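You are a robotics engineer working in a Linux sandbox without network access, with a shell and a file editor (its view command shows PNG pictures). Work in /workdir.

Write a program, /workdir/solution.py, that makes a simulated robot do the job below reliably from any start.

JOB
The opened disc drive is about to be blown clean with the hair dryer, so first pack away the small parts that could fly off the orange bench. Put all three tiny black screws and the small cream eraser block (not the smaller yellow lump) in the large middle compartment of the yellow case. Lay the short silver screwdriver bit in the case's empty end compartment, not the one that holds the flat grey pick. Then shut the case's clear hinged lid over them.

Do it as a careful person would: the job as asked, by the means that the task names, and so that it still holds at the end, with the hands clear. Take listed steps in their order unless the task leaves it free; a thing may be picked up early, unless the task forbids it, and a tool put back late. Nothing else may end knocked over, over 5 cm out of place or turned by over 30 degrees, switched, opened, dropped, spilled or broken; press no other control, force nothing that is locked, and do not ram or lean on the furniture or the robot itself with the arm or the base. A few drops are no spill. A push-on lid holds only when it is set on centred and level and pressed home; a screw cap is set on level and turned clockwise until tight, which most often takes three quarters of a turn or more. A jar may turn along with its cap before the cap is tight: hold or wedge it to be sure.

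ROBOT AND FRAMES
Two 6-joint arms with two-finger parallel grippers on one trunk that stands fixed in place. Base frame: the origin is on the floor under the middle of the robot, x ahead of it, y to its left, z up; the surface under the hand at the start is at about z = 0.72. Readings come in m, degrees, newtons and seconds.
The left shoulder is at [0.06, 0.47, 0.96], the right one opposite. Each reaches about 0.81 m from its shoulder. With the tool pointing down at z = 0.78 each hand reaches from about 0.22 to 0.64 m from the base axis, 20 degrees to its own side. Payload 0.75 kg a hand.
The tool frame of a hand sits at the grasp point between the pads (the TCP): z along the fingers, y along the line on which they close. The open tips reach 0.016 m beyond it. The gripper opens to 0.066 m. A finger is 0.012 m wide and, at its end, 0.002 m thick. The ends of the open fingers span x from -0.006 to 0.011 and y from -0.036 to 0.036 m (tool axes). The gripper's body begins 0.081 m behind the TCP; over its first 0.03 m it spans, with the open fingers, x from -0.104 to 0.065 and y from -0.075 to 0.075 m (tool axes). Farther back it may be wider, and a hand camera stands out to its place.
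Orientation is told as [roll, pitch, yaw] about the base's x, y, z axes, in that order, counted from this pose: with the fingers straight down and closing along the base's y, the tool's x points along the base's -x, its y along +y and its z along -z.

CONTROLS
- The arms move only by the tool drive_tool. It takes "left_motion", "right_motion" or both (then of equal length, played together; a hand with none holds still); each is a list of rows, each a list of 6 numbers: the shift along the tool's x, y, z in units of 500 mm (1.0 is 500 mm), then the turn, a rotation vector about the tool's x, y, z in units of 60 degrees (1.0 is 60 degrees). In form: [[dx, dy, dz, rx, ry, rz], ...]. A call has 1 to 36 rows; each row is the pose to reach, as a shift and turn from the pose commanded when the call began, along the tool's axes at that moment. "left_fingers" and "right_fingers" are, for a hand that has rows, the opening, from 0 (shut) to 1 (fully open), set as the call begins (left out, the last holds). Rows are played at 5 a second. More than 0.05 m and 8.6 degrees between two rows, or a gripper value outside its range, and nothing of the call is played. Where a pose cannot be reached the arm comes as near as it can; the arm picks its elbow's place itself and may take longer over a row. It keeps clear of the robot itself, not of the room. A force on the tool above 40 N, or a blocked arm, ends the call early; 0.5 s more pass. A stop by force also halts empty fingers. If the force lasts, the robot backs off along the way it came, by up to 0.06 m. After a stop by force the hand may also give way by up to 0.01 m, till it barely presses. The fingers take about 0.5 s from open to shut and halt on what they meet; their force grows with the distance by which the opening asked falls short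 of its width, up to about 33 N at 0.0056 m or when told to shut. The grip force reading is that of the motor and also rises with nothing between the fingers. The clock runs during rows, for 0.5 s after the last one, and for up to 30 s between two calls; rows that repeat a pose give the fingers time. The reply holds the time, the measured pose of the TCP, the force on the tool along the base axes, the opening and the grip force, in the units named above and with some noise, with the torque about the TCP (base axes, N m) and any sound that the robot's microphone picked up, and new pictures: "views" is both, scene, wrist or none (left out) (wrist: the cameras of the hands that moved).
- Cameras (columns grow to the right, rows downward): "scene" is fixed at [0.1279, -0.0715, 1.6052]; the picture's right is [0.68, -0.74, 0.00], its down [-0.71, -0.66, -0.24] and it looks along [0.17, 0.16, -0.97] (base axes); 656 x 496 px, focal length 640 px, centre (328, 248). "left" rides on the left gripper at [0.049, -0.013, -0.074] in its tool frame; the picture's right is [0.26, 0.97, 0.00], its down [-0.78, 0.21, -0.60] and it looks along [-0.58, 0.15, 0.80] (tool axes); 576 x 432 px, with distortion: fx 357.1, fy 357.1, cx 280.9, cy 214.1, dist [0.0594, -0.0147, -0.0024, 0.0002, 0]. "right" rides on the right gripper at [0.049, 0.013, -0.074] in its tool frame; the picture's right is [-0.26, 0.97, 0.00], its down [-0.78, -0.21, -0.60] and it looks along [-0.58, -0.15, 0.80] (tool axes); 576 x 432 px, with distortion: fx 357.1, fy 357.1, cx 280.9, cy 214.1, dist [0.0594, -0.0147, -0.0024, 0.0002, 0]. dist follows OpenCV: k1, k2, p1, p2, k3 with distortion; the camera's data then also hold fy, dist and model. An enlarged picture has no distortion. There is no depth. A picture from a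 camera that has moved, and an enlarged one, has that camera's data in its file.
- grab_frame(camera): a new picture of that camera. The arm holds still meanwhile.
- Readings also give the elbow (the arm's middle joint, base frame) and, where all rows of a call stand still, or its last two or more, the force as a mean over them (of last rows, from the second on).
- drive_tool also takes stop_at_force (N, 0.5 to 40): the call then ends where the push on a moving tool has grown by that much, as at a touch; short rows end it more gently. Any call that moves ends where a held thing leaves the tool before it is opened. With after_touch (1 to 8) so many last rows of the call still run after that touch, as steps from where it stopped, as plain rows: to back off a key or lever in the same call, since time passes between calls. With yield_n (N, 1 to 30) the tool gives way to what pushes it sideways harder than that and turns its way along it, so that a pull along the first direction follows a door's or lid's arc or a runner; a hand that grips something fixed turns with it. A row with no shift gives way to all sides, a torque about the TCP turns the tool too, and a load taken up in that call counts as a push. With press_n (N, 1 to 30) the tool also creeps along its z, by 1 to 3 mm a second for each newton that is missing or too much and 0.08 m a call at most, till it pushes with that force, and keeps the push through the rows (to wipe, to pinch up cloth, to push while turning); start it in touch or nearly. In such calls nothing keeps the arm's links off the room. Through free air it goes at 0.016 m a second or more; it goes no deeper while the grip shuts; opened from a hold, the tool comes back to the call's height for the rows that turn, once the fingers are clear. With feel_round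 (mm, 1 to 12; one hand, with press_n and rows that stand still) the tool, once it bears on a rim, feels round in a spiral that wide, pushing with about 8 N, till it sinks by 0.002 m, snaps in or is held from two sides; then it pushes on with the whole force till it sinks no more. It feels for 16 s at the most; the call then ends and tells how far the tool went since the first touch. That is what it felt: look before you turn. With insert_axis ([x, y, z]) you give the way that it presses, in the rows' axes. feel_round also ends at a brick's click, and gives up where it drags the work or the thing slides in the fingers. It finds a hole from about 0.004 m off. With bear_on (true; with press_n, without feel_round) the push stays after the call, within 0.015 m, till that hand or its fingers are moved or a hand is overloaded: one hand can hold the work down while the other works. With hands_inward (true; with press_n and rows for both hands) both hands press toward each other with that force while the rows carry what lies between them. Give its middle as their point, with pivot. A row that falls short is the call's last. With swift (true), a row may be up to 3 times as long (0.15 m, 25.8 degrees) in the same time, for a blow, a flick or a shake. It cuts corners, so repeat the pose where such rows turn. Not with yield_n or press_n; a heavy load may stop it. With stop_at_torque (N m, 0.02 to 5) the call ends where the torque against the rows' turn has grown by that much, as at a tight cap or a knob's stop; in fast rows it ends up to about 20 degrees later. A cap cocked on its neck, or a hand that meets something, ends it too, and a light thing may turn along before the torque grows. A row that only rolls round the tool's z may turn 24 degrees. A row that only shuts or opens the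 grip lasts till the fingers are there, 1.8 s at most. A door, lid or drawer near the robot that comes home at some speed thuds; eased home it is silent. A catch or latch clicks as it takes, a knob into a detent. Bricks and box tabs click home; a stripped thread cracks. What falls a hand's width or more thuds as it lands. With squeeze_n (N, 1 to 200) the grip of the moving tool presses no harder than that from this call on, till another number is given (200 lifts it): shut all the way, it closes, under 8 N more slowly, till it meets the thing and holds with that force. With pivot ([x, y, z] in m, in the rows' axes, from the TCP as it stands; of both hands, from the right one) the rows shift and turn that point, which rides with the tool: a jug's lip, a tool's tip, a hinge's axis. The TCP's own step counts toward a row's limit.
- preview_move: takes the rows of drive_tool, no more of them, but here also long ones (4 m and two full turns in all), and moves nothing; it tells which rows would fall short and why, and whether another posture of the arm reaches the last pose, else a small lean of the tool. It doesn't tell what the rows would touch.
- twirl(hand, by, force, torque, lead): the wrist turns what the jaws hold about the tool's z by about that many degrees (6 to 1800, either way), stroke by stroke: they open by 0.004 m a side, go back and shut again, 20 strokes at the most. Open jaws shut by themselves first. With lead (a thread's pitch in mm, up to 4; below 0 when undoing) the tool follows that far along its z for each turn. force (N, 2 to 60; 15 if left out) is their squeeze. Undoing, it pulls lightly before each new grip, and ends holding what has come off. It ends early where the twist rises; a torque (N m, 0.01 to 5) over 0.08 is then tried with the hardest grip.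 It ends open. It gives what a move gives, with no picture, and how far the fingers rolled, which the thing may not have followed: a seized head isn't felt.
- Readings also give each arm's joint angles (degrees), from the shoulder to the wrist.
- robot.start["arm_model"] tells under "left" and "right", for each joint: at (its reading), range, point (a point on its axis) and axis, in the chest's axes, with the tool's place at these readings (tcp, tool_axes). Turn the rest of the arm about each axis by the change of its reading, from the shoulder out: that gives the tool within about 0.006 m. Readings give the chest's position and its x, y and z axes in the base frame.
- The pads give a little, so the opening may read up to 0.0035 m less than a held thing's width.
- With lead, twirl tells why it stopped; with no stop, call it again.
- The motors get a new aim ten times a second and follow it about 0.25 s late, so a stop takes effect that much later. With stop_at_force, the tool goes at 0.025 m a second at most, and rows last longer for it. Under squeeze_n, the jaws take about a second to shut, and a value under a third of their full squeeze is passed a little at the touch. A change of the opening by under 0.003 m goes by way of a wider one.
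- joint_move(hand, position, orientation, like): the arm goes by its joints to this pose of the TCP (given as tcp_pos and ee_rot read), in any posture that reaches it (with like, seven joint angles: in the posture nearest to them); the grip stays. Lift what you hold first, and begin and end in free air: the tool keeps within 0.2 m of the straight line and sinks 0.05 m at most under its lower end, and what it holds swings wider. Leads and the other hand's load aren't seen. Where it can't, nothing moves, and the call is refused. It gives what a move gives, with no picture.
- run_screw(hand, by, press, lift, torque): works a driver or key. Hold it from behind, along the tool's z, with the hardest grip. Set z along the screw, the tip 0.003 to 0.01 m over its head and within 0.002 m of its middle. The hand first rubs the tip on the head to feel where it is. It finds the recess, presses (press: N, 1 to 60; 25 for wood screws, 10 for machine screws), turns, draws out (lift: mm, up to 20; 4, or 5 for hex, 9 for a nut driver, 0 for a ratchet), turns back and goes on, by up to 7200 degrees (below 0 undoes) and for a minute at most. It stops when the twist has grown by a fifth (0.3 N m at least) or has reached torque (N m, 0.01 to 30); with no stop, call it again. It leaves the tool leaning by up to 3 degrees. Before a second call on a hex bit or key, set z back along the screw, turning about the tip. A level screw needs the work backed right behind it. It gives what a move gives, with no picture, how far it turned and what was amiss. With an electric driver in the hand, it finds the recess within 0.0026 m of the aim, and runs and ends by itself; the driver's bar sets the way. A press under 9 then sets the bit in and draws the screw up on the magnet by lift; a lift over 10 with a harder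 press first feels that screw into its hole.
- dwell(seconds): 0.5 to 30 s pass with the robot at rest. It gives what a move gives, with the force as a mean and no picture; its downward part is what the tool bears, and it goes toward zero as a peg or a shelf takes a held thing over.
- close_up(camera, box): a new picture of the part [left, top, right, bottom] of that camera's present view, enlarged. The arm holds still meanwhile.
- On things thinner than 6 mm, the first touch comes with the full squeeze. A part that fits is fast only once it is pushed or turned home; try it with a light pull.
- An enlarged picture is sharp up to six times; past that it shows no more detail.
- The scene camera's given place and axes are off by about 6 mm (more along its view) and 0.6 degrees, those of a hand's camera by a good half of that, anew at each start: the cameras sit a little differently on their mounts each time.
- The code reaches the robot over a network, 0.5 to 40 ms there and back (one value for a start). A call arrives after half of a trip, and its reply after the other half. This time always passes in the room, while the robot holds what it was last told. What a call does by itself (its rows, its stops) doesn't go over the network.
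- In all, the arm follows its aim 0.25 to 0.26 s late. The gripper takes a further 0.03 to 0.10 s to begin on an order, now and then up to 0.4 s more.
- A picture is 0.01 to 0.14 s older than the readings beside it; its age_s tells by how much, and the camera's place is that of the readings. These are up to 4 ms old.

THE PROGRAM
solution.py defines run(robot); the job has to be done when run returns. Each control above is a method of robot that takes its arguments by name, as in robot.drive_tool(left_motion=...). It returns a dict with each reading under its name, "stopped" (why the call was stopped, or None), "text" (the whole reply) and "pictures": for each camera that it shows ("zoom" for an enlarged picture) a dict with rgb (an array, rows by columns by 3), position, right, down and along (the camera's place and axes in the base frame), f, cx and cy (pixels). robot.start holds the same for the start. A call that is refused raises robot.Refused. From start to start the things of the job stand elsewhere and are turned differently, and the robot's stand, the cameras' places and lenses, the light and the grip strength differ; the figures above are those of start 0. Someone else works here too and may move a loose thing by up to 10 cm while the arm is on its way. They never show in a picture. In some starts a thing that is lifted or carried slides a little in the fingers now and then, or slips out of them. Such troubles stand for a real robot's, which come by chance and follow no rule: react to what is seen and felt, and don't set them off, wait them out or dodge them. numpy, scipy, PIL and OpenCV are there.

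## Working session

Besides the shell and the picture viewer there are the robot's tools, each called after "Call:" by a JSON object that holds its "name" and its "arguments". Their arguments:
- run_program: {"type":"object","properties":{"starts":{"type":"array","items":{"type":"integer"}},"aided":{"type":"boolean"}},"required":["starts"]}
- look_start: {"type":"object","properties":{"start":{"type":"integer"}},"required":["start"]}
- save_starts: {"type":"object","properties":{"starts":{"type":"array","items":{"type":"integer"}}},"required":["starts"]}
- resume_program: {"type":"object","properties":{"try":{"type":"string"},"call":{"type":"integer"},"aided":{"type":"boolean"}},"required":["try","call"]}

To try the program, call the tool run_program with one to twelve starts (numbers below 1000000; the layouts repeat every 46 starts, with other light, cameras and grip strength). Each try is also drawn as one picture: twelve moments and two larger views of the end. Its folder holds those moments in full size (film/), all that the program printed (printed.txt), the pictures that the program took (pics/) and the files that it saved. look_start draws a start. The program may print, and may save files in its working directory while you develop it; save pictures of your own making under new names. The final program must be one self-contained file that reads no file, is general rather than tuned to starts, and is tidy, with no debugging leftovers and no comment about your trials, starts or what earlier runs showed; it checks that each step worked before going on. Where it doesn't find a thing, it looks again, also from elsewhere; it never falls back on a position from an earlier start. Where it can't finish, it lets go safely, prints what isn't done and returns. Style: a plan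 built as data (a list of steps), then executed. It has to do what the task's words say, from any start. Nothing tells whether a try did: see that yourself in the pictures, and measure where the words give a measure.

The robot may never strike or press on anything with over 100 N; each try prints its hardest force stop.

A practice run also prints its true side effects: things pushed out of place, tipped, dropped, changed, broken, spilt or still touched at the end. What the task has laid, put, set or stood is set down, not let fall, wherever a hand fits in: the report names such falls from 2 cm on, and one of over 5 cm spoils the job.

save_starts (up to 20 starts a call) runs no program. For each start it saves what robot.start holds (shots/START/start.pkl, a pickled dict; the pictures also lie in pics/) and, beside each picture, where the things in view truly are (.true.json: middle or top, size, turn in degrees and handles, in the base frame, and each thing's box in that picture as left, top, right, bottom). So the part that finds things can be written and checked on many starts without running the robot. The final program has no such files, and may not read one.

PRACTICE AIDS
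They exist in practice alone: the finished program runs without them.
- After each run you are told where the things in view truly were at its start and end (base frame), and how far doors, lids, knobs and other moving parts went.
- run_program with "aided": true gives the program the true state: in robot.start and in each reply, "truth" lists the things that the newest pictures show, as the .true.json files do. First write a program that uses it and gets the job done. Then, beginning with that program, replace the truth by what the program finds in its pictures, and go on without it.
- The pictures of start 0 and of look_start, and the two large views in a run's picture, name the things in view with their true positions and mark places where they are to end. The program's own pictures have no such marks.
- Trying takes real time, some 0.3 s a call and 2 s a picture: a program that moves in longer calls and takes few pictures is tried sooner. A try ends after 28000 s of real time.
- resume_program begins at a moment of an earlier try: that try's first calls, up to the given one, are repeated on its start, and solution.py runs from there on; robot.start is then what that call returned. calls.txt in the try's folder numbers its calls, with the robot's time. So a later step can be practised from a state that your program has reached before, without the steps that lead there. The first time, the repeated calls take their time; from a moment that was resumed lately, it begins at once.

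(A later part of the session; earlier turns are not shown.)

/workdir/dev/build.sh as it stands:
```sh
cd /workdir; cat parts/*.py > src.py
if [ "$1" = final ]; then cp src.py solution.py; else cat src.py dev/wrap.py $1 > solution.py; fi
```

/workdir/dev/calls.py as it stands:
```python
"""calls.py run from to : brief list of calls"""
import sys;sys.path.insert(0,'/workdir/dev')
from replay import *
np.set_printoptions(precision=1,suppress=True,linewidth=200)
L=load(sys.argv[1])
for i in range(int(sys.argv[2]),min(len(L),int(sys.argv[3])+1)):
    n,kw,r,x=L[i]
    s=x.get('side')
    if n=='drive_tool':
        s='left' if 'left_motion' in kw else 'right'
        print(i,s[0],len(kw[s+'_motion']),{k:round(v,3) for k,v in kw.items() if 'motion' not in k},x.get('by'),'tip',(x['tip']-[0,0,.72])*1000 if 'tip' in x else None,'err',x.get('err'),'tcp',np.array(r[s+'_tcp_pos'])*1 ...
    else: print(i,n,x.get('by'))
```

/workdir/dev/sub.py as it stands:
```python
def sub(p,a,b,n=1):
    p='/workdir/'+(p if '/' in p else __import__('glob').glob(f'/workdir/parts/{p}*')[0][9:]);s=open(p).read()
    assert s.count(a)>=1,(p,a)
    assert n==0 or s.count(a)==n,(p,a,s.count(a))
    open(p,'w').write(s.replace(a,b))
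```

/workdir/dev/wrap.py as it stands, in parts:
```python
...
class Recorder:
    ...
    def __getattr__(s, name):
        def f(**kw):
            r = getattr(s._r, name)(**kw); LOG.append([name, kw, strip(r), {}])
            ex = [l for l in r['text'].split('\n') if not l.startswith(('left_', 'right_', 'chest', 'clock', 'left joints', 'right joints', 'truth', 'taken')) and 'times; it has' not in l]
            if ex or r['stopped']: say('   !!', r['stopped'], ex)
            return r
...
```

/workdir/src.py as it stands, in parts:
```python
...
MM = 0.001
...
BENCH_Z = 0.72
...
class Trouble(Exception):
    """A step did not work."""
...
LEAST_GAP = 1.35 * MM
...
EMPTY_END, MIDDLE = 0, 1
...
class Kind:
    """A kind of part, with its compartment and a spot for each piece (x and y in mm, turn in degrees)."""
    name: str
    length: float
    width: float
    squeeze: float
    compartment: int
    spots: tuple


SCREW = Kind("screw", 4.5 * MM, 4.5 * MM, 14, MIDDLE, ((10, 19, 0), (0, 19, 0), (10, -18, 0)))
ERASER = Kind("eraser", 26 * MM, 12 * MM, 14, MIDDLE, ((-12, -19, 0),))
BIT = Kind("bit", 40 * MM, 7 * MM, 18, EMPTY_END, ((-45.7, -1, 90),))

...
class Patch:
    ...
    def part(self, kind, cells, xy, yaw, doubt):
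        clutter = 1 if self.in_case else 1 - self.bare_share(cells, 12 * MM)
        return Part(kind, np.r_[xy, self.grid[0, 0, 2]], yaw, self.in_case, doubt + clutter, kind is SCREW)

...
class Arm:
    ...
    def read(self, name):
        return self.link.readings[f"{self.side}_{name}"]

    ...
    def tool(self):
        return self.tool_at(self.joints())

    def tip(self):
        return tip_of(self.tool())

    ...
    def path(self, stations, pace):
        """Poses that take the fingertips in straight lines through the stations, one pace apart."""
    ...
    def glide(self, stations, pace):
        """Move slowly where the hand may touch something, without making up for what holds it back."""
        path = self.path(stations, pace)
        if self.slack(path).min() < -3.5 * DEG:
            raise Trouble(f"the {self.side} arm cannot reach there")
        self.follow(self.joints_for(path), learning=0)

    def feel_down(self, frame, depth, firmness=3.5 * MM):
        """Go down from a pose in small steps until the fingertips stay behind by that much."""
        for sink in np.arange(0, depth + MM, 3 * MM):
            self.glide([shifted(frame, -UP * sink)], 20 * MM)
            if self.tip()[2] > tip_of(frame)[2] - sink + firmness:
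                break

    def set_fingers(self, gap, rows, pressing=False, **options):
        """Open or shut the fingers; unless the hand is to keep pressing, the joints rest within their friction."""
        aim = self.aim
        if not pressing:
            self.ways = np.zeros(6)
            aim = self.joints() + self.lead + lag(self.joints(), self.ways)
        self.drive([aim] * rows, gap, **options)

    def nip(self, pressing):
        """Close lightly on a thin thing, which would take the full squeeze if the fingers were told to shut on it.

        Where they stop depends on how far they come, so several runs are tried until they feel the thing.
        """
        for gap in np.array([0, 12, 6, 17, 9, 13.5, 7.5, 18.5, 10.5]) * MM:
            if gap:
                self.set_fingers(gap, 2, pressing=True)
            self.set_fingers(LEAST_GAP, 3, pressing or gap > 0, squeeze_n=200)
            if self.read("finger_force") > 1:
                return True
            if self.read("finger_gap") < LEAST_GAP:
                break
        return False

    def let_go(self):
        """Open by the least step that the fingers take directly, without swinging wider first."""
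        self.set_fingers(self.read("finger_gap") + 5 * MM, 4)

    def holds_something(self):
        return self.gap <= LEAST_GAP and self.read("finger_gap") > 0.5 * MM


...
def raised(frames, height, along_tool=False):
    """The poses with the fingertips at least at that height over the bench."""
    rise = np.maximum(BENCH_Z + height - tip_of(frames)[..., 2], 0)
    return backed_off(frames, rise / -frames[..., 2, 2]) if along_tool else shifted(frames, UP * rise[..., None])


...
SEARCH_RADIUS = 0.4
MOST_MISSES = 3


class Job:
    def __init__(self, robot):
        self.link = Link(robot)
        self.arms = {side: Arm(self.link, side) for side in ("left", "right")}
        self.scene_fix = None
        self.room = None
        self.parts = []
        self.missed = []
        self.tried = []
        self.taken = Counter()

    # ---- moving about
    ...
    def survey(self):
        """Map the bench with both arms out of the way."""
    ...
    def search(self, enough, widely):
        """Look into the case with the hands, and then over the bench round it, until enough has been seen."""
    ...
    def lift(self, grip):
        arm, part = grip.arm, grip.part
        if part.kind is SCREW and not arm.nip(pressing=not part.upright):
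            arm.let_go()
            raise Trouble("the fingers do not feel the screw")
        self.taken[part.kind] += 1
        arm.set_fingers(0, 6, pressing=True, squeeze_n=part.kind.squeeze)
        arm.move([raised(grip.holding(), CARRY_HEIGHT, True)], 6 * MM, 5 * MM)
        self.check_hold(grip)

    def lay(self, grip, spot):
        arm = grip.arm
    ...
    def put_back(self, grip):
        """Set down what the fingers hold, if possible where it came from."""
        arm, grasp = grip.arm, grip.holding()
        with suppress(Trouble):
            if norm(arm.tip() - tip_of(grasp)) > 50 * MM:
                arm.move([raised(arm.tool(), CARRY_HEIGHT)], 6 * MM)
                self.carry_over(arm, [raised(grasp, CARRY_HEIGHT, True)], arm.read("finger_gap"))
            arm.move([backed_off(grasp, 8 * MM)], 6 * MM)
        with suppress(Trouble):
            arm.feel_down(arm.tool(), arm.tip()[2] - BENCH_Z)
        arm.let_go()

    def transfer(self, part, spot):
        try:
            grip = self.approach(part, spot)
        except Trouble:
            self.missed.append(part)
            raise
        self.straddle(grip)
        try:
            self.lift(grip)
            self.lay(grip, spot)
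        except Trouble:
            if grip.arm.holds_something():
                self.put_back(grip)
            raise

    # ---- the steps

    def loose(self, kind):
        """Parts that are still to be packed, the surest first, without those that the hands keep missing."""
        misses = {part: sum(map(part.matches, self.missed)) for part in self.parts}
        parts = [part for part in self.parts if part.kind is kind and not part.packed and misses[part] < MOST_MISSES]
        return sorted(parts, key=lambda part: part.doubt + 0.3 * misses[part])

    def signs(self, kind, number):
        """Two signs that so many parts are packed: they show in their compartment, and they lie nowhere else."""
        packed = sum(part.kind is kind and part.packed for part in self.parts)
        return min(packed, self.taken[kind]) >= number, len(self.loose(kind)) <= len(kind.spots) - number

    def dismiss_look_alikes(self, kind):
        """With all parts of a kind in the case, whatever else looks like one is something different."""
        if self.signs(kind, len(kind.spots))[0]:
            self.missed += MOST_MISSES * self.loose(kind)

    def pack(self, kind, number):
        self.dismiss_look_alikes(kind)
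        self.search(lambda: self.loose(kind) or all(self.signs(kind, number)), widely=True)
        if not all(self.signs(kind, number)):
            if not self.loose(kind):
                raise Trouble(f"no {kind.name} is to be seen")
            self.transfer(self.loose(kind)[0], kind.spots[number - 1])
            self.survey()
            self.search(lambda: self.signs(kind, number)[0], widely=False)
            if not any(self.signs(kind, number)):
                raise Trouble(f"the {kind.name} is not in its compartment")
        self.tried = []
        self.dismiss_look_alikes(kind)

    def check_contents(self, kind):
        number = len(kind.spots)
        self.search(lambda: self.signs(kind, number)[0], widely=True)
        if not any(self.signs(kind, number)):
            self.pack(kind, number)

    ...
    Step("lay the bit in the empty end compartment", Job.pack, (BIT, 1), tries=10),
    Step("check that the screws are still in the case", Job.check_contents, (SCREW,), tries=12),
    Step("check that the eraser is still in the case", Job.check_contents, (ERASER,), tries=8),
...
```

Call:
{"name": "run_program", "arguments": {"starts": [121,122,111,103,301,97], "aided": true}}

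```text
start 121: the program ran to its end; ended at 2743 s after 1702 calls; force stops 1, the hardest at 40 N; side effects: screw on the floor; picture: runs/044_start121/film.png
truly, at the start (base frame, m): screw case middle well top [0.493, -0.033, 0.723], turned -45.0 degrees; laptop screw middle [0.622, -0.26, 0.723], turned -102.0 degrees; eraser middle [0.394, 0.141, 0.723], turned -13.0 degrees; driver bit middle [0.36, 0.019, 0.723], turned -56.0 degrees; screw case near well top [0.463, -0.062, 0.723], turned -45.0 degrees; clear case lid middle [0.535, -0.068, 0.774], turned to 110.0 degrees (shut 0.0, open 180.0); screw case middle [0.495, -0.028, 0.729], turned -45.0 degrees; prying pick middle [0.515, 0.013, 0.724], turned -45.0 degrees; red meter plug middle [0.343, 0.366, 0.758], turned -57.0 degrees; hair dryer cord middle [0.704, -0.077, 0.726]; test lead middle [0.305, 0.341, 0.73]; network plug middle [0.28, 0.36, 0.724], turned -92.0 degrees; zero knob middle [0.386, 0.398, 0.755], turned to -0.0 degrees (shut -90.0, open 90.0); near memory clip middle [0.64, 0.162, 0.748], turned to 0.0 degrees (shut 0.0, open 4.0); range dial middle [0.343, 0.417, 0.756], turned to -0.0 degrees (shut 0.0, open 330.0); laser sled middle [0.6, 0.298, 0.76], slid to 0.0 (shut 0.0, open 0.016)
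truly, at the end (base frame, m): screw case middle well top [0.493, -0.033, 0.723], turned -45.0 degrees; laptop screw middle [0.312, -0.037, 0.723], turned 151.0 degrees; eraser middle [0.394, 0.141, 0.723], turned -13.0 degrees; driver bit middle [0.36, 0.019, 0.723], turned -56.0 degrees; screw case near well top [0.463, -0.062, 0.723], turned -45.0 degrees; clear case lid middle [0.535, -0.068, 0.774], turned to 110.0 degrees (shut 0.0, open 180.0); screw case middle [0.495, -0.028, 0.729], turned -45.0 degrees; prying pick middle [0.515, 0.013, 0.724], turned -45.0 degrees; red meter plug middle [0.343, 0.366, 0.758], turned -57.0 degrees; range dial middle [0.343, 0.417, 0.756], turned to -0.0 degrees (shut 0.0, open 330.0); test lead middle [0.349, 0.439, 0.748]; zero knob middle [0.386, 0.398, 0.755], turned to -0.0 degrees (shut -90.0, open 90.0); network plug middle [0.28, 0.36, 0.724], turned -92.0 degrees; test lead middle [0.305, 0.341, 0.73]; white network cable middle [0.223, 0.481, 0.736]; white usb lead middle [0.227, 0.481, 0.734]
truly, parts that move: clear case lid turns from 0 (shut) to 180 (open) degrees: 110 at the start, 110 to 110 on the way, 110 at the end; zero knob turns from -90 (shut) to 90 (open) degrees: -0 at the start, -0 to -0 on the way, -0 at the end; near memory clip turns from 0 (shut) to 4 (open) degrees: 0 at the start, 0 to 0 on the way, 0 at the end; range dial turns from 0 (shut) to 330 (open) degrees: -0 at the start, -0 to -0 on the way, -0 at the end; laser sled slides from 0 (shut) to 16 (open) mm: 0 at the start, 0 to 0 on the way, 0 at the end; black laptop lid turns from 0 (shut) to 125 (open) degrees: -0 at the start, -0 to -0 on the way, -0 at the end; far memory clip turns from 0 (shut) to 4 (open) degrees: 0 at the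 start, 0 to 0 on the way, 0 at the end; drive spindle turns from 0 (shut) to 360 (open) degrees: -0 at the start, -0 to -0 on the way, -0 at the end

start 122: the program ran to its end; ended at 2684 s after 1704 calls; force stops 0; side effects: none; picture: runs/044_start122/film.png
truly, at the start (base frame, m): laptop screw middle [0.407, 0.122, 0.723], turned -176.0 degrees; screw case middle well top [0.475, -0.072, 0.723], turned -90.0 degrees; eraser middle [0.425, 0.05, 0.723], turned -171.0 degrees; driver bit middle [0.373, -0.062, 0.723], turned 24.0 degrees; screw case near well top [0.433, -0.072, 0.723], turned -90.0 degrees; clear case lid middle [0.48, -0.126, 0.774], turned to 110.0 degrees (shut 0.0, open 180.0); screw case middle [0.48, -0.07, 0.729], turned -90.0 degrees; prying pick middle [0.524, -0.055, 0.724], turned -90.0 degrees; hair dryer cord middle [0.593, -0.253, 0.726]; test lead middle [0.607, 0.325, 0.73]; red meter plug middle [0.651, 0.316, 0.758], turned -102.0 degrees; network plug middle [0.603, 0.356, 0.724], turned -137.0 degrees; mains tester middle [0.723, -0.211, 0.727], turned 5.0 degrees; flat screwdriver middle [0.765, -0.221, 0.729], turned 12.0 degrees; near memory clip middle [0.717, -0.038, 0.748], turned to 0.0 degrees (shut 0.0, open 4.0); zero knob middle [0.704, 0.308, 0.755], turned to -0.0 degrees (shut -90.0, open 90.0)
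truly, at the end (base frame, m): laptop screw middle [0.418, 0.127, 0.722], turned 96.0 degrees; screw case middle well top [0.475, -0.072, 0.723], turned -90.0 degrees; laptop screw middle [0.36, -0.241, 0.723], turned 105.0 degrees; eraser middle [0.425, 0.05, 0.723], turned -171.0 degrees; driver bit middle [0.373, -0.062, 0.723], turned 24.0 degrees; screw case near well top [0.433, -0.072, 0.723], turned -90.0 degrees; clear case lid middle [0.48, -0.126, 0.774], turned to 110.0 degrees (shut 0.0, open 180.0); screw case middle [0.48, -0.07, 0.729], turned -90.0 degrees; hair dryer cord middle [0.593, -0.253, 0.726]; prying pick middle [0.524, -0.055, 0.724], turned -90.0 degrees; mains tester middle [0.723, -0.211, 0.727], turned 5.0 degrees; flat screwdriver middle [0.765, -0.221, 0.729], turned 12.0 degrees; rosin lump middle [0.692, -0.443, 0.744], turned -90.0 degrees; near memory clip middle [0.717, -0.038, 0.748], turned to 0.0 degrees (shut 0.0, open 4.0); solder coil middle [0.721, -0.467, 0.746], turned -90.0 degrees; network plug middle [0.603, 0.356, 0.724], turned -137.0 degrees
truly, parts that move: clear case lid turns from 0 (shut) to 180 (open) degrees: 110 at the start, 110 to 110 on the way, 110 at the end; near memory clip turns from 0 (shut) to 4 (open) degrees: 0 at the start, 0 to 0 on the way, 0 at the end; zero knob turns from -90 (shut) to 90 (open) degrees: -0 at the start, -0 to -0 on the way, -0 at the end; floor fan vanes turns from 0 (shut) to 180 (open) degrees: 0 at the start, 0 to 0 on the way, 0 at the end; black laptop lid turns from 0 (shut) to 125 (open) degrees: -0 at the start, -0 to -0 on the way, -0 at the end; far memory clip turns from 0 (shut) to 4 (open) degrees: 0 at the start, 0 to 0 on the way, 0 at the end; laser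 sled slides from 0 (shut) to 16 (open) mm: 0 at the start, 0 to 0 on the way, 0 at the end; range dial turns from 0 (shut) to 330 (open) degrees: -0 at the start, -0 to -0 on the way, -0 at the end

start 111: the program ran to its end; ended at 2729 s after 1714 calls; force stops 0; side effects: none; picture: runs/044_start111/film.png
truly, at the start (base frame, m): laptop screw middle [0.448, 0.1, 0.723], turned -5.0 degrees; screw case middle well top [0.492, -0.033, 0.723], turned -45.0 degrees; eraser middle [0.409, 0.031, 0.723], turned -126.0 degrees; driver bit middle [0.273, -0.045, 0.723], turned 160.0 degrees; screw case near well top [0.463, -0.062, 0.723], turned -45.0 degrees; clear case lid middle [0.535, -0.068, 0.774], turned to 110.0 degrees (shut 0.0, open 180.0); prying pick middle [0.515, 0.013, 0.724], turned -45.0 degrees; red meter plug middle [0.343, 0.366, 0.758], turned -57.0 degrees; screw case middle [0.495, -0.028, 0.729], turned -45.0 degrees; test lead middle [0.306, 0.341, 0.73]; zero knob middle [0.386, 0.398, 0.755], turned to -0.0 degrees (shut -90.0, open 90.0); near memory clip middle [0.64, 0.162, 0.748], turned to 0.0 degrees (shut 0.0, open 4.0); laser sled middle [0.601, 0.297, 0.76], slid to 0.0 (shut 0.0, open 0.016); network plug middle [0.28, 0.36, 0.724], turned -92.0 degrees; range dial middle [0.343, 0.417, 0.756], turned to -0.0 degrees (shut 0.0, open 330.0); memory module middle [0.659, 0.192, 0.746], turned -40.0 degrees
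truly, at the end (base frame, m): laptop screw middle [0.461, 0.095, 0.722], turned -89.0 degrees; screw case middle well top [0.492, -0.033, 0.723], turned -45.0 degrees; laptop screw middle [0.663, -0.138, 0.723], turned 105.0 degrees; eraser middle [0.409, 0.031, 0.723], turned -126.0 degrees; driver bit middle [0.273, -0.045, 0.723], turned 160.0 degrees; screw case near well top [0.463, -0.062, 0.723], turned -45.0 degrees; clear case lid middle [0.535, -0.068, 0.774], turned to 110.0 degrees (shut 0.0, open 180.0); hair dryer cord middle [0.704, -0.078, 0.726]; screw case middle [0.495, -0.028, 0.729], turned -45.0 degrees; prying pick middle [0.515, 0.013, 0.724], turned -45.0 degrees; flat screwdriver middle [0.803, 0.067, 0.729], turned 57.0 degrees; mains tester middle [0.766, 0.044, 0.727], turned 50.0 degrees; black meter plug middle [0.298, 0.435, 0.758], turned -57.0 degrees; range dial middle [0.343, 0.417, 0.756], turned to -0.0 degrees (shut 0.0, open 330.0); red meter plug middle [0.343, 0.366, 0.758], turned -57.0 degrees; test lead middle [0.349, 0.439, 0.748]
truly, parts that move: clear case lid turns from 0 (shut) to 180 (open) degrees: 110 at the start, 110 to 110 on the way, 110 at the end; zero knob turns from -90 (shut) to 90 (open) degrees: -0 at the start, -0 to -0 on the way, -0 at the end; near memory clip turns from 0 (shut) to 4 (open) degrees: 0 at the start, 0 to 0 on the way, 0 at the end; laser sled slides from 0 (shut) to 16 (open) mm: 0 at the start, 0 to 0 on the way, 0 at the end; range dial turns from 0 (shut) to 330 (open) degrees: -0 at the start, -0 to -0 on the way, -0 at the end; black laptop lid turns from 0 (shut) to 125 (open) degrees: -0 at the start, -0 to -0 on the way, -0 at the end; far memory clip turns from 0 (shut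) to 4 (open) degrees: 0 at the start, 0 to 0 on the way, 0 at the end; drive spindle turns from 0 (shut) to 360 (open) degrees: -0 at the start, -0 to -0 on the way, -0 at the end

start 103: the program ran to its end; ended at 1148 s after 807 calls; force stops 1, the hardest at 40 N; side effects: none; picture: runs/044_start103/film.png
truly, at the start (base frame, m): screw case middle well top [0.475, -0.072, 0.723], turned -90.0 degrees; eraser middle [0.43, 0.124, 0.723], turned 30.0 degrees; driver bit middle [0.45, 0.079, 0.723], turned 126.0 degrees; screw case near well top [0.433, -0.072, 0.723], turned -90.0 degrees; clear case lid middle [0.48, -0.126, 0.774], turned to 110.0 degrees (shut 0.0, open 180.0); screw case middle [0.48, -0.07, 0.729], turned -90.0 degrees; prying pick middle [0.524, -0.055, 0.724], turned -90.0 degrees; hair dryer cord middle [0.593, -0.253, 0.726]; test lead middle [0.607, 0.325, 0.73]; mains tester middle [0.722, -0.211, 0.727], turned 5.0 degrees; flat screwdriver middle [0.765, -0.221, 0.729], turned 11.0 degrees; red meter plug middle [0.651, 0.316, 0.758], turned -102.0 degrees; network plug middle [0.603, 0.356, 0.724], turned -137.0 degrees
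truly, at the end (base frame, m): screw case middle well top [0.475, -0.072, 0.723], turned -90.0 degrees; eraser middle [0.43, 0.124, 0.723], turned 30.0 degrees; driver bit middle [0.45, 0.079, 0.723], turned 126.0 degrees; screw case near well top [0.433, -0.072, 0.723], turned -90.0 degrees; clear case lid middle [0.48, -0.126, 0.774], turned to 110.0 degrees (shut 0.0, open 180.0); floor fan vanes middle [0.283, -0.664, 0.99], turned to 0.0 degrees (shut 0.0, open 180.0); network plug middle [0.603, 0.356, 0.724], turned -137.0 degrees; hair dryer cord middle [0.593, -0.253, 0.726]; test lead middle [0.607, 0.325, 0.73]; red meter plug middle [0.651, 0.316, 0.758], turned -102.0 degrees
truly, parts that move: clear case lid turns from 0 (shut) to 180 (open) degrees: 110 at the start, 110 to 110 on the way, 110 at the end; near memory clip turns from 0 (shut) to 4 (open) degrees: 0 at the start, 0 to 0 on the way, 0 at the end; black laptop lid turns from 0 (shut) to 125 (open) degrees: -0 at the start, -0 to -0 on the way, -0 at the end; far memory clip turns from 0 (shut) to 4 (open) degrees: 0 at the start, 0 to 0 on the way, 0 at the end; laser sled slides from 0 (shut) to 16 (open) mm: 0 at the start, 0 to 0 on the way, 0 at the end; drive spindle turns from 0 (shut) to 360 (open) degrees: -0 at the start, -0 to -0 on the way, -0 at the end; silver laptop lid turns from 0 (shut) to 130 (open) degrees: -0 at the start, -0 to -0 on the way, -0 at the end; tweezer arm turns from 0 (shut) to 3 (open) degrees: -0 at the start, -0 to -0 on the way, -0 at the end

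start 301: the program ran to its end; ended at 2798 s after 1711 calls; force stops 0; side effects: none; picture: runs/044_start301/film.png
truly, at the start (base frame, m): screw case middle well top [0.457, 0.003, 0.723], turned -45.0 degrees; laptop screw middle [0.474, -0.056, 0.723], turned 143.0 degrees; eraser middle [0.367, 0.139, 0.723], turned 33.0 degrees; driver bit middle [0.367, -0.08, 0.723], turned -175.0 degrees; screw case near well top [0.428, -0.027, 0.723], turned -45.0 degrees; clear case lid middle [0.499, -0.032, 0.774], turned to 110.0 degrees (shut 0.0, open 180.0); screw case middle [0.46, 0.007, 0.729], turned -45.0 degrees; prying pick middle [0.48, 0.049, 0.724], turned -45.0 degrees; near memory clip middle [0.604, 0.198, 0.748], turned to 0.0 degrees (shut 0.0, open 4.0); laser sled middle [0.565, 0.333, 0.76], slid to 0.0 (shut 0.0, open 0.016); memory module middle [0.623, 0.227, 0.746], turned -40.0 degrees; test lead middle [0.27, 0.377, 0.73]; opened laptop middle [0.612, 0.231, 0.74], turned -40.0 degrees; drive spindle middle [0.602, 0.324, 0.76], turned to -0.0 degrees (shut 0.0, open 360.0); black laptop lid middle [0.611, 0.23, 0.723], turned to -0.0 degrees (shut 0.0, open 125.0); disc tray middle [0.592, 0.339, 0.756], slid to 0.0 (shut 0.0, open 0.095)
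truly, at the end (base frame, m): laptop screw middle [0.299, 0.143, 0.723], turned 135.0 degrees; screw case middle well top [0.457, 0.003, 0.723], turned -45.0 degrees; laptop screw middle [0.474, -0.056, 0.723], turned 143.0 degrees; eraser middle [0.367, 0.139, 0.723], turned 33.0 degrees; driver bit middle [0.367, -0.08, 0.723], turned -175.0 degrees; screw case near well top [0.428, -0.027, 0.723], turned -45.0 degrees; clear case lid middle [0.499, -0.032, 0.774], turned to 110.0 degrees (shut 0.0, open 180.0); prying pick middle [0.48, 0.049, 0.724], turned -45.0 degrees; screw case middle [0.46, 0.007, 0.729], turned -45.0 degrees; test lead middle [0.27, 0.377, 0.73]; near memory clip middle [0.604, 0.198, 0.748], turned to 0.0 degrees (shut 0.0, open 4.0); laser sled middle [0.565, 0.333, 0.76], slid to 0.0 (shut 0.0, open 0.016); black laptop lid middle [0.611, 0.23, 0.723], turned to -0.0 degrees (shut 0.0, open 125.0); opened laptop middle [0.612, 0.231, 0.74], turned -40.0 degrees; test lead middle [0.313, 0.475, 0.748]; multimeter middle [0.339, 0.471, 0.737], turned -57.0 degrees
truly, parts that move: clear case lid turns from 0 (shut) to 180 (open) degrees: 110 at the start, 110 to 110 on the way, 110 at the end; near memory clip turns from 0 (shut) to 4 (open) degrees: 0 at the start, 0 to 0 on the way, 0 at the end; laser sled slides from 0 (shut) to 16 (open) mm: 0 at the start, 0 to 0 on the way, 0 at the end; drive spindle turns from 0 (shut) to 360 (open) degrees: -0 at the start, -0 to -0 on the way, -0 at the end; black laptop lid turns from 0 (shut) to 125 (open) degrees: -0 at the start, -0 to -0 on the way, -0 at the end; disc tray slides from 0 (shut) to 95 (open) mm: 0 at the start, 0 to 0 on the way, 0 at the end; far memory clip turns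 from 0 (shut) to 4 (open) degrees: 0 at the start, 0 to 0 on the way, 0 at the end

start 97: the program ran to its end; ended at 2760 s after 1717 calls; force stops 0; side effects: none; picture: runs/044_start97/film.png
truly, at the start (base frame, m): laptop screw middle [0.453, 0.063, 0.723], turned 111.0 degrees; screw case middle well top [0.493, -0.033, 0.723], turned -45.0 degrees; laptop screw middle [0.399, 0.065, 0.723], turned 38.0 degrees; laptop screw middle [0.555, -0.095, 0.723], turned -12.0 degrees; eraser middle [0.447, 0.091, 0.723], turned -135.0 degrees; driver bit middle [0.339, -0.121, 0.723], turned -91.0 degrees; screw case near well top [0.463, -0.062, 0.723], turned -45.0 degrees; clear case lid middle [0.535, -0.068, 0.774], turned to 110.0 degrees (shut 0.0, open 180.0); screw case middle [0.495, -0.028, 0.729], turned -45.0 degrees; prying pick middle [0.515, 0.013, 0.724], turned -45.0 degrees; red meter plug middle [0.343, 0.366, 0.758], turned -57.0 degrees; test lead middle [0.305, 0.341, 0.73]; near memory clip middle [0.64, 0.162, 0.748], turned to 0.0 degrees (shut 0.0, open 4.0); laser sled middle [0.6, 0.298, 0.76], slid to 0.0 (shut 0.0, open 0.016); zero knob middle [0.386, 0.398, 0.755], turned to -0.0 degrees (shut -90.0, open 90.0); memory module middle [0.659, 0.192, 0.746], turned -40.0 degrees
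truly, at the end (base frame, m): laptop screw middle [0.476, 0.068, 0.723], turned 138.0 degrees; screw case middle well top [0.493, -0.033, 0.723], turned -45.0 degrees; laptop screw middle [0.411, 0.068, 0.723], turned -45.0 degrees; eraser middle [0.447, 0.091, 0.723], turned -135.0 degrees; driver bit middle [0.339, -0.121, 0.723], turned -91.0 degrees; screw case near well top [0.463, -0.062, 0.723], turned -45.0 degrees; clear case lid middle [0.535, -0.068, 0.774], turned to 110.0 degrees (shut 0.0, open 180.0); screw case middle [0.495, -0.028, 0.729], turned -45.0 degrees; near memory clip middle [0.64, 0.162, 0.748], turned to 0.0 degrees (shut 0.0, open 4.0); black laptop lid middle [0.646, 0.195, 0.723], turned to -0.0 degrees (shut 0.0, open 125.0); opened laptop middle [0.647, 0.196, 0.74], turned -40.0 degrees; memory module middle [0.659, 0.192, 0.746], turned -40.0 degrees; far memory clip middle [0.684, 0.216, 0.748], turned to 0.0 degrees (shut 0.0, open 4.0); laser sled middle [0.6, 0.298, 0.76], slid to 0.0 (shut 0.0, open 0.016); disc drive middle [0.639, 0.287, 0.758], turned -56.0 degrees; drive spindle middle [0.638, 0.289, 0.76], turned to -0.0 degrees (shut 0.0, open 360.0)
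truly, parts that move: clear case lid turns from 0 (shut) to 180 (open) degrees: 110 at the start, 110 to 110 on the way, 110 at the end; near memory clip turns from 0 (shut) to 4 (open) degrees: 0 at the start, 0 to 0 on the way, 0 at the end; laser sled slides from 0 (shut) to 16 (open) mm: 0 at the start, 0 to 0 on the way, 0 at the end; zero knob turns from -90 (shut) to 90 (open) degrees: -0 at the start, -0 to -0 on the way, -0 at the end; range dial turns from 0 (shut) to 330 (open) degrees: -0 at the start, -0 to -0 on the way, -0 at the end; black laptop lid turns from 0 (shut) to 125 (open) degrees: -0 at the start, -0 to -0 on the way, -0 at the end; far memory clip turns from 0 (shut) to 4 (open) degrees: 0 at the start, 0 to 0 on the way, 0 at the end; drive spindle turns from 0 (shut) to 360 (open) degrees: -0 at the start, -0 to -0 on the way, -0 at the end
```

```bash
cd /workdir; sed -i "s/'truth', 'taken'))/'truth', 'taken', 'stops so far'))/" dev/wrap.py; cat > dev/t_g11.py <<'E'
import sys;sys.path.insert(0,'/workdir/dev')
from t_g10 import *
from collections import Counter
for d in R:
    d['jam']=any(f>12 and g<2.5 for g,f in d['seq'])
    if not d['ok']: print(d['run'].split('t')[-1],d['k'],d['mode'],d['pitch'],d['z'],d['seq'][:3],len(d['seq']),d['why'],d['after'],'moved',d['moved'])
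for mode in sorted({d['mode'] for d in R}):
    Q=[d for d in R if d['mode']==mode];A=[d for d in Q if d['after']]
    print(mode,len(Q),'fail',sum(not d['ok'] for d in Q),'jam',sum(d['jam'] for d in Q),'nips',sorted(Counter(len(d['seq']) for d in Q).items()),'F',np.percentile([d['seq'][-1][1] for d in Q if d['ok'] and d['seq']],[0,5,50,90]),'carried',len(A),'minF',np.percentile([min(f for g,f in d['after']) for d in A],[0,5,50]))
E
python dev/t_g11.py '044*'; grep -h "TROUBLE.*force on" runs/04[34]*/dev.txt | cut -c1-60; grep -c thud runs/044*/dev.txt;  grep thud runs/044_start121/dev.txt | head -5
```

```text
103 203 1.35 0 [2.2, 0.0, 0.2] [(1.8, 1.9)] 1 left [] moved 1
103 275 1.7 10 [1.8, 5.9, 0.2] [(2.1, 0.9), (2.1, 0.5), (2.1, 0.5)] 9 nonip [] moved 1
103 505 1.55 15 [2.7, 2.9, 0.2] [(2.1, 0.0), (2.1, 0.1), (2.3, 0.0)] 4 nonip [] moved 15
103 608 1.7 10 [5.1, 5.1, 3.0] [(2.1, 1.0), (2.1, 0.4), (2.6, 0.2)] 4 nonip [] moved 1
103 770 1.55 -10 [3.5, 3.7, 0.5] [(0.5, 0.0)] 1 nonip [] moved 49
111 1271 1.7 35 [3.0, 4.7, 1.1] [(2.0, 0.7), (2.2, 0.2), (2.2, 0.1)] 9 nonip [] moved 2
111 1331 1.55 30 [2.8, 6.9, 0.8] [(2.0, 0.0), (2.0, 0.0), (1.8, 0.1)] 7 nonip [] moved 6
111 1440 1.55 0 [2.2, 2.3, 0.2] [(1.3, 0.2)] 1 nonip [] moved 15
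111 1617 1.35 -5 [2.9, 2.8, 0.2] [(2.0, 0.0), (2.0, 0.0), (1.4, 0.1)] 4 nonip [] moved 11
121 592 1.35 15 [2.3, 4.5, 0.1] [(1.9, 0.1), (1.9, 0.1), (1.9, 0.0)] 8 nonip [] moved 352
122 1006 1.7 35 [3.1, 7.3, 1.0] [(2.0, 0.8), (2.1, 0.1), (2.0, 0.0)] 8 nonip [] moved 7
97 471 1.7 -5 [3.4, 3.1, 1.7] [(1.6, 0.7)] 1 nonip [] moved 1
97 1636 1.7 10 [3.7, 4.7, 2.2] [(1.9, 1.0), (2.2, 0.1), (2.4, 0.0)] 4 left [] moved 1
1.35 117 fail 3 jam 3 nips [(1, 55), (2, 52), (3, 3), (4, 3), (5, 3), (8, 1)] F [1.5  2.2  3.85 4.5 ] carried 46 minF [1.8  1.95 3.5 ]
1.55 233 fail 4 jam 6 nips [(1, 139), (2, 45), (3, 18), (4, 13), (5, 13), (6, 2), (7, 2), (8, 1)] F [0.  1.2 2.8 4.2] carried 87 minF [0.   0.21 2.6 ]
1.7 113 fail 6 jam 0 nips [(1, 52), (2, 4), (3, 19), (4, 26), (5, 2), (6, 1), (7, 1), (8, 3), (9, 5)] F [1.1  1.1  1.7  2.94] carried 41 minF [0.4 0.7 1.4]
111 TROUBLE the right arm stopped: stopped in row 1 (right h
141 TROUBLE the right arm stopped: stopped in row 1 (right h
424 TROUBLE the left arm stopped: stopped in row 3 (left han
705 TROUBLE the right arm stopped: stopped in row 3 (right h
143 TROUBLE the right arm stopped: stopped in row 3 (right h
runs/044_start103/dev.txt:0
runs/044_start111/dev.txt:0
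runs/044_start121/dev.txt:1
runs/044_start122/dev.txt:0
runs/044_start301/dev.txt:0
runs/044_start97/dev.txt:0
593    !! None ['heard: thud', 'stops so far: 1, the hardest at 40 N']
```

```bash
cd /workdir; for f in $(grep -l "TROUBLE.*force on" runs/04[34]*/dev.txt); do r=$(basename $(dirname $f)); n=$(grep "TROUBLE.*force on" $f | head -1 | cut -d' ' -f1); echo $r; python dev/calls.py $r $((n-2)) $n | cut -c1-150; done
```

```text
043_start111
109 r 3 {'squeeze_n': 200, 'right_fingers': 0.083} None tip None err None tcp [ 656.5 -162.7  745.2] F [22.5 11.5 -4. ] gap 4.7 0.1  
110 r 3 {'squeeze_n': 200, 'right_fingers': 0.02} None tip None err None tcp [ 656.6 -162.7  745.5] F [-11.5  -6.5   0.8] gap 1.8 2.0  
111 r 4 {'squeeze_n': 14, 'right_fingers': 0.0} None tip None err None tcp [ 656.6 -163.9  746.5] F [-6.3 -2.6  1.5] gap 0.0 18.1 stopped in row 1 (ri
043_start93
139 r 3 {'squeeze_n': 200, 'right_fingers': 0.083} None tip None err None tcp [ 428.  -161.2  740. ] F [-0.7  1.  -2.1] gap 5.8 0.0  
140 r 3 {'squeeze_n': 200, 'right_fingers': 0.02} None tip None err None tcp [ 429.1 -159.8  741.3] F [-4.9 -3.7 -0.2] gap 2.0 2.0  
141 r 4 {'squeeze_n': 14, 'right_fingers': 0.0} None tip None err None tcp [ 430.6 -159.   744.7] F [2.  0.9 1.3] gap 0.0 26.4 stopped in row 1 (right
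043_start97
422 close_up trial
423 l 3 {'squeeze_n': 200, 'left_fingers': 0.083} None tip None err None tcp [461.5  57.5 739. ] F [-7.8  7.9 -2.3] gap 5.4 0.1  
424 l 3 {'squeeze_n': 200, 'left_fingers': 0.02} None tip None err None tcp [460.9  56.2 740.2] F [-6.2  5.6  0.6] gap 1.9 4.1 stopped in row 3 (left 
044_start103
703 r 3 {'squeeze_n': 200, 'right_fingers': 0.023} None tip None err None tcp [317.7  41.4 741.9] F [3.2 2.8 0.5] gap 2.1 0.6  
704 r 2 {'right_fingers': 0.258} None tip None err None tcp [317.7  41.5 741.9] F [ 2.3  4.8 -0.6] gap 16.9 0.0  
705 r 3 {'squeeze_n': 200, 'right_fingers': 0.023} None tip None err None tcp [318.1  43.  745.5] F [-3.  -4.9  0.7] gap 2.6 0.0 stopped in row 3 (rig
044_start121
141 r 4 {} move/straddle tip [ 632.6 -254.9    3.9] err [1.7 0.9 0.1] tcp [ 624.1 -260.7  741.6] F [23.4  6.5 -9.7] gap 16.0 0.1  
142 r 2 {} move/straddle tip [ 631.8 -255.4    4.3] err [0.9 0.4 0.5] tcp [ 623.3 -261.2  742. ] F [24.5  7.7 -9.7] gap 16.0 0.0  
143 r 3 {'squeeze_n': 200, 'right_fingers': 0.023} None tip None err None tcp [ 624.8 -261.2  747.1] F [3.7 1.4 3.1] gap 1.9 0.0 stopped in row 3 (rig
```

```bash
cd /workdir; cat dev/sub.py; cp -r parts dev/parts_041; python - <<'E'
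import sys;sys.path.insert(0,'/workdir/dev')
from sub import sub
sub('30','''    squeeze: float
''','')
sub('30','4.5 * MM, 4.5 * MM, 14, MIDDLE','4.5 * MM, 4.5 * MM, MIDDLE')
sub('30','12 * MM, 14, MIDDLE','12 * MM, MIDDLE')
sub('30','7 * MM, 18, EMPTY_END','7 * MM, EMPTY_END')
sub('50','''            if self.read("finger_force") > 1:
                return True
            if self.read("finger_gap") < LEAST_GAP:
                break
        return False
''','''            if self.read("finger_force") > 1.2:
                return
            if self.read("finger_gap") < LEAST_GAP:
                break
        raise Trouble(f"the {self.side} fingers feel nothing between them")
''')
sub('50','''        self.set_fingers(self.read("finger_gap") + 5 * MM, 4)
''','''        if self.gap <= LEAST_GAP:
            self.set_fingers(self.read("finger_gap") + 5 * MM, 4)
''')
sub('50','''self.read("finger_gap") > 0.5 * MM
''','''self.read("finger_gap") > 0.5 * MM and self.read("finger_force") > 0.5
''')
sub('70','''        if part.kind is SCREW and not arm.nip(pressing=not part.upright):
            arm.let_go()
            raise Trouble("the fingers do not feel the screw")
        self.taken[part.kind] += 1
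        arm.set_fingers(0, 6, pressing=True, squeeze_n=part.kind.squeeze)
''','''        self.taken[part.kind] += 1
        if part.kind is SCREW:
            arm.nip(pressing=not part.upright)
        else:
            arm.set_fingers(0, 6, pressing=True, squeeze_n=SQUEEZE)
''')
sub('70','''MOST_MISSES = 3
''','''MOST_MISSES = 3
SQUEEZE = 16
''')
sub('70','''        self.taken = Counter()
''','''        self.taken, self.laid = Counter(), Counter()
''')
sub('70','''        arm.let_go()
        arm.glide([raised(release''','''        arm.let_go()
        self.laid[grip.part.kind] += 1
        arm.glide([raised(release''')
sub('70','''            arm.feel_down(arm.tool(), arm.tip()[2] - BENCH_Z)
        arm.let_go()
''','''            arm.feel_down(arm.tool(), arm.tip()[2] - BENCH_Z)
''')
sub('70','''                self.put_back(grip)
            raise
''','''                self.put_back(grip)
            grip.arm.let_go()
            raise
''')
sub('70','''    def signs(self, kind, number):
        """Two signs that so many parts are packed: they show in their compartment, and they lie nowhere else."""
        packed = sum(part.kind is kind and part.packed for part in self.parts)
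        return min(packed, self.taken[kind]) >= number, len(self.loose(kind)) <= len(kind.spots) - number
''','''    def show_in_case(self, kind, number):
        return min(sum(part.kind is kind and part.packed for part in self.parts), self.taken[kind]) >= number

    def are_gone(self, kind, number):
        return len(self.loose(kind)) <= len(kind.spots) - number

    def are_packed(self, kind, number):
        """A part that has been laid in the case may be hidden by a rib or a wall; it counts if it is nowhere else."""
        return self.show_in_case(kind, number) or (self.laid[kind] >= number and self.are_gone(kind, number))
''')
sub('70','self.signs(kind, len(kind.spots))[0]','self.show_in_case(kind, len(kind.spots))')
sub('70','''        self.dismiss_look_alikes(kind)
        self.search(lambda: self.loose(kind) or all(self.signs(kind, number)), widely=True)
        if not all(self.signs(kind, number)):
            if not self.loose(kind):
                raise Trouble(f"no {kind.name} is to be seen")
            self.transfer(self.loose(kind)[0], kind.spots[number - 1])
            self.survey()
            self.search(lambda: self.signs(kind, number)[0], widely=False)
            if not any(self.signs(kind, number)):
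                raise Trouble(f"the {kind.name} is not in its compartment")
''','''        self.dismiss_look_alikes(kind)
        self.search(lambda: self.loose(kind) or self.show_in_case(kind, number), widely=True)
        if self.loose(kind) and not (self.show_in_case(kind, number) and self.are_gone(kind, number)):
            self.transfer(self.loose(kind)[0], kind.spots[number - 1])
            self.survey()
            self.search(lambda: self.show_in_case(kind, number), widely=False)
        if not self.are_packed(kind, number):
            raise Trouble(f"the {kind.name} is not in its compartment")
''')
sub('70','''        self.search(lambda: self.signs(kind, number)[0], widely=True)
        if not any(self.signs(kind, number)):
''','''        self.search(lambda: self.show_in_case(kind, number), widely=True)
        if not self.are_packed(kind, number):
''')
for n in '123': sub('70',f'(SCREW, {n}), tries=10',f'(SCREW, {n}), tries=15')
sub('70','(SCREW,), tries=12','(SCREW,), tries=15')
E
grep -n "signs\|\.squeeze" parts/* dev/wrap.py dev/fake.py; bash dev/build.sh; python -m pyflakes src.py 2>&1 | head; awk 'length>120' src.py; rm -rf runs/043*/pics runs/044*/pics; grep -n "finger" dev/fake.py | cut -c1-200
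```

```text
def sub(p,a,b,n=1):
    p='/workdir/'+(p if '/' in p else __import__('glob').glob(f'/workdir/parts/{p}*')[0][9:]);s=open(p).read()
    assert s.count(a)>=1,(p,a)
    assert n==0 or s.count(a)==n,(p,a,s.count(a))
    open(p,'w').write(s.replace(a,b))
python3.13: No module named pyflakes
12:        if side+'_fingers' in kw: r[side+'_finger_gap']=kw[side+'_fingers']*.066 or s.width
19:            f=s.job.room.clearance(arm.tool_at(np.array(Q)),r[side+'_finger_gap']).min();s.worst=min(s.worst,f)
20:            if f<-.0003: print('   low',round(f/MM,1),[sys._getframe(k).f_code.co_name for k in (4,5,6)],m.carry(m.invert(s.job.room.case),m.tip_of(arm.tool_at(np.array(Q)))[s.job.room.clearance(ar
46:    m.plan_grip=spy;k=0;sf=m.Arm.set_fingers
50:    m.Arm.set_fingers=spy2
55:    m.plan_grip=pg;m.Arm.set_fingers=sf;job.room=room_for(case,parts,view)
```

```bash
cd /workdir; python - <<'E'
import sys;sys.path.insert(0,'/workdir/dev')
from sub import sub
sub('70','''        self.taken[part.kind] += 1
        if part.kind is SCREW:''','''        if part.kind is SCREW:''')
sub('70','''squeeze_n=SQUEEZE)
''','''squeeze_n=SQUEEZE)
        self.taken[part.kind] += 1
''')
E
bash dev/build.sh; python -c "import ast;ast.parse(open('/workdir/solution.py').read())"
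```

```text
(no output)
```

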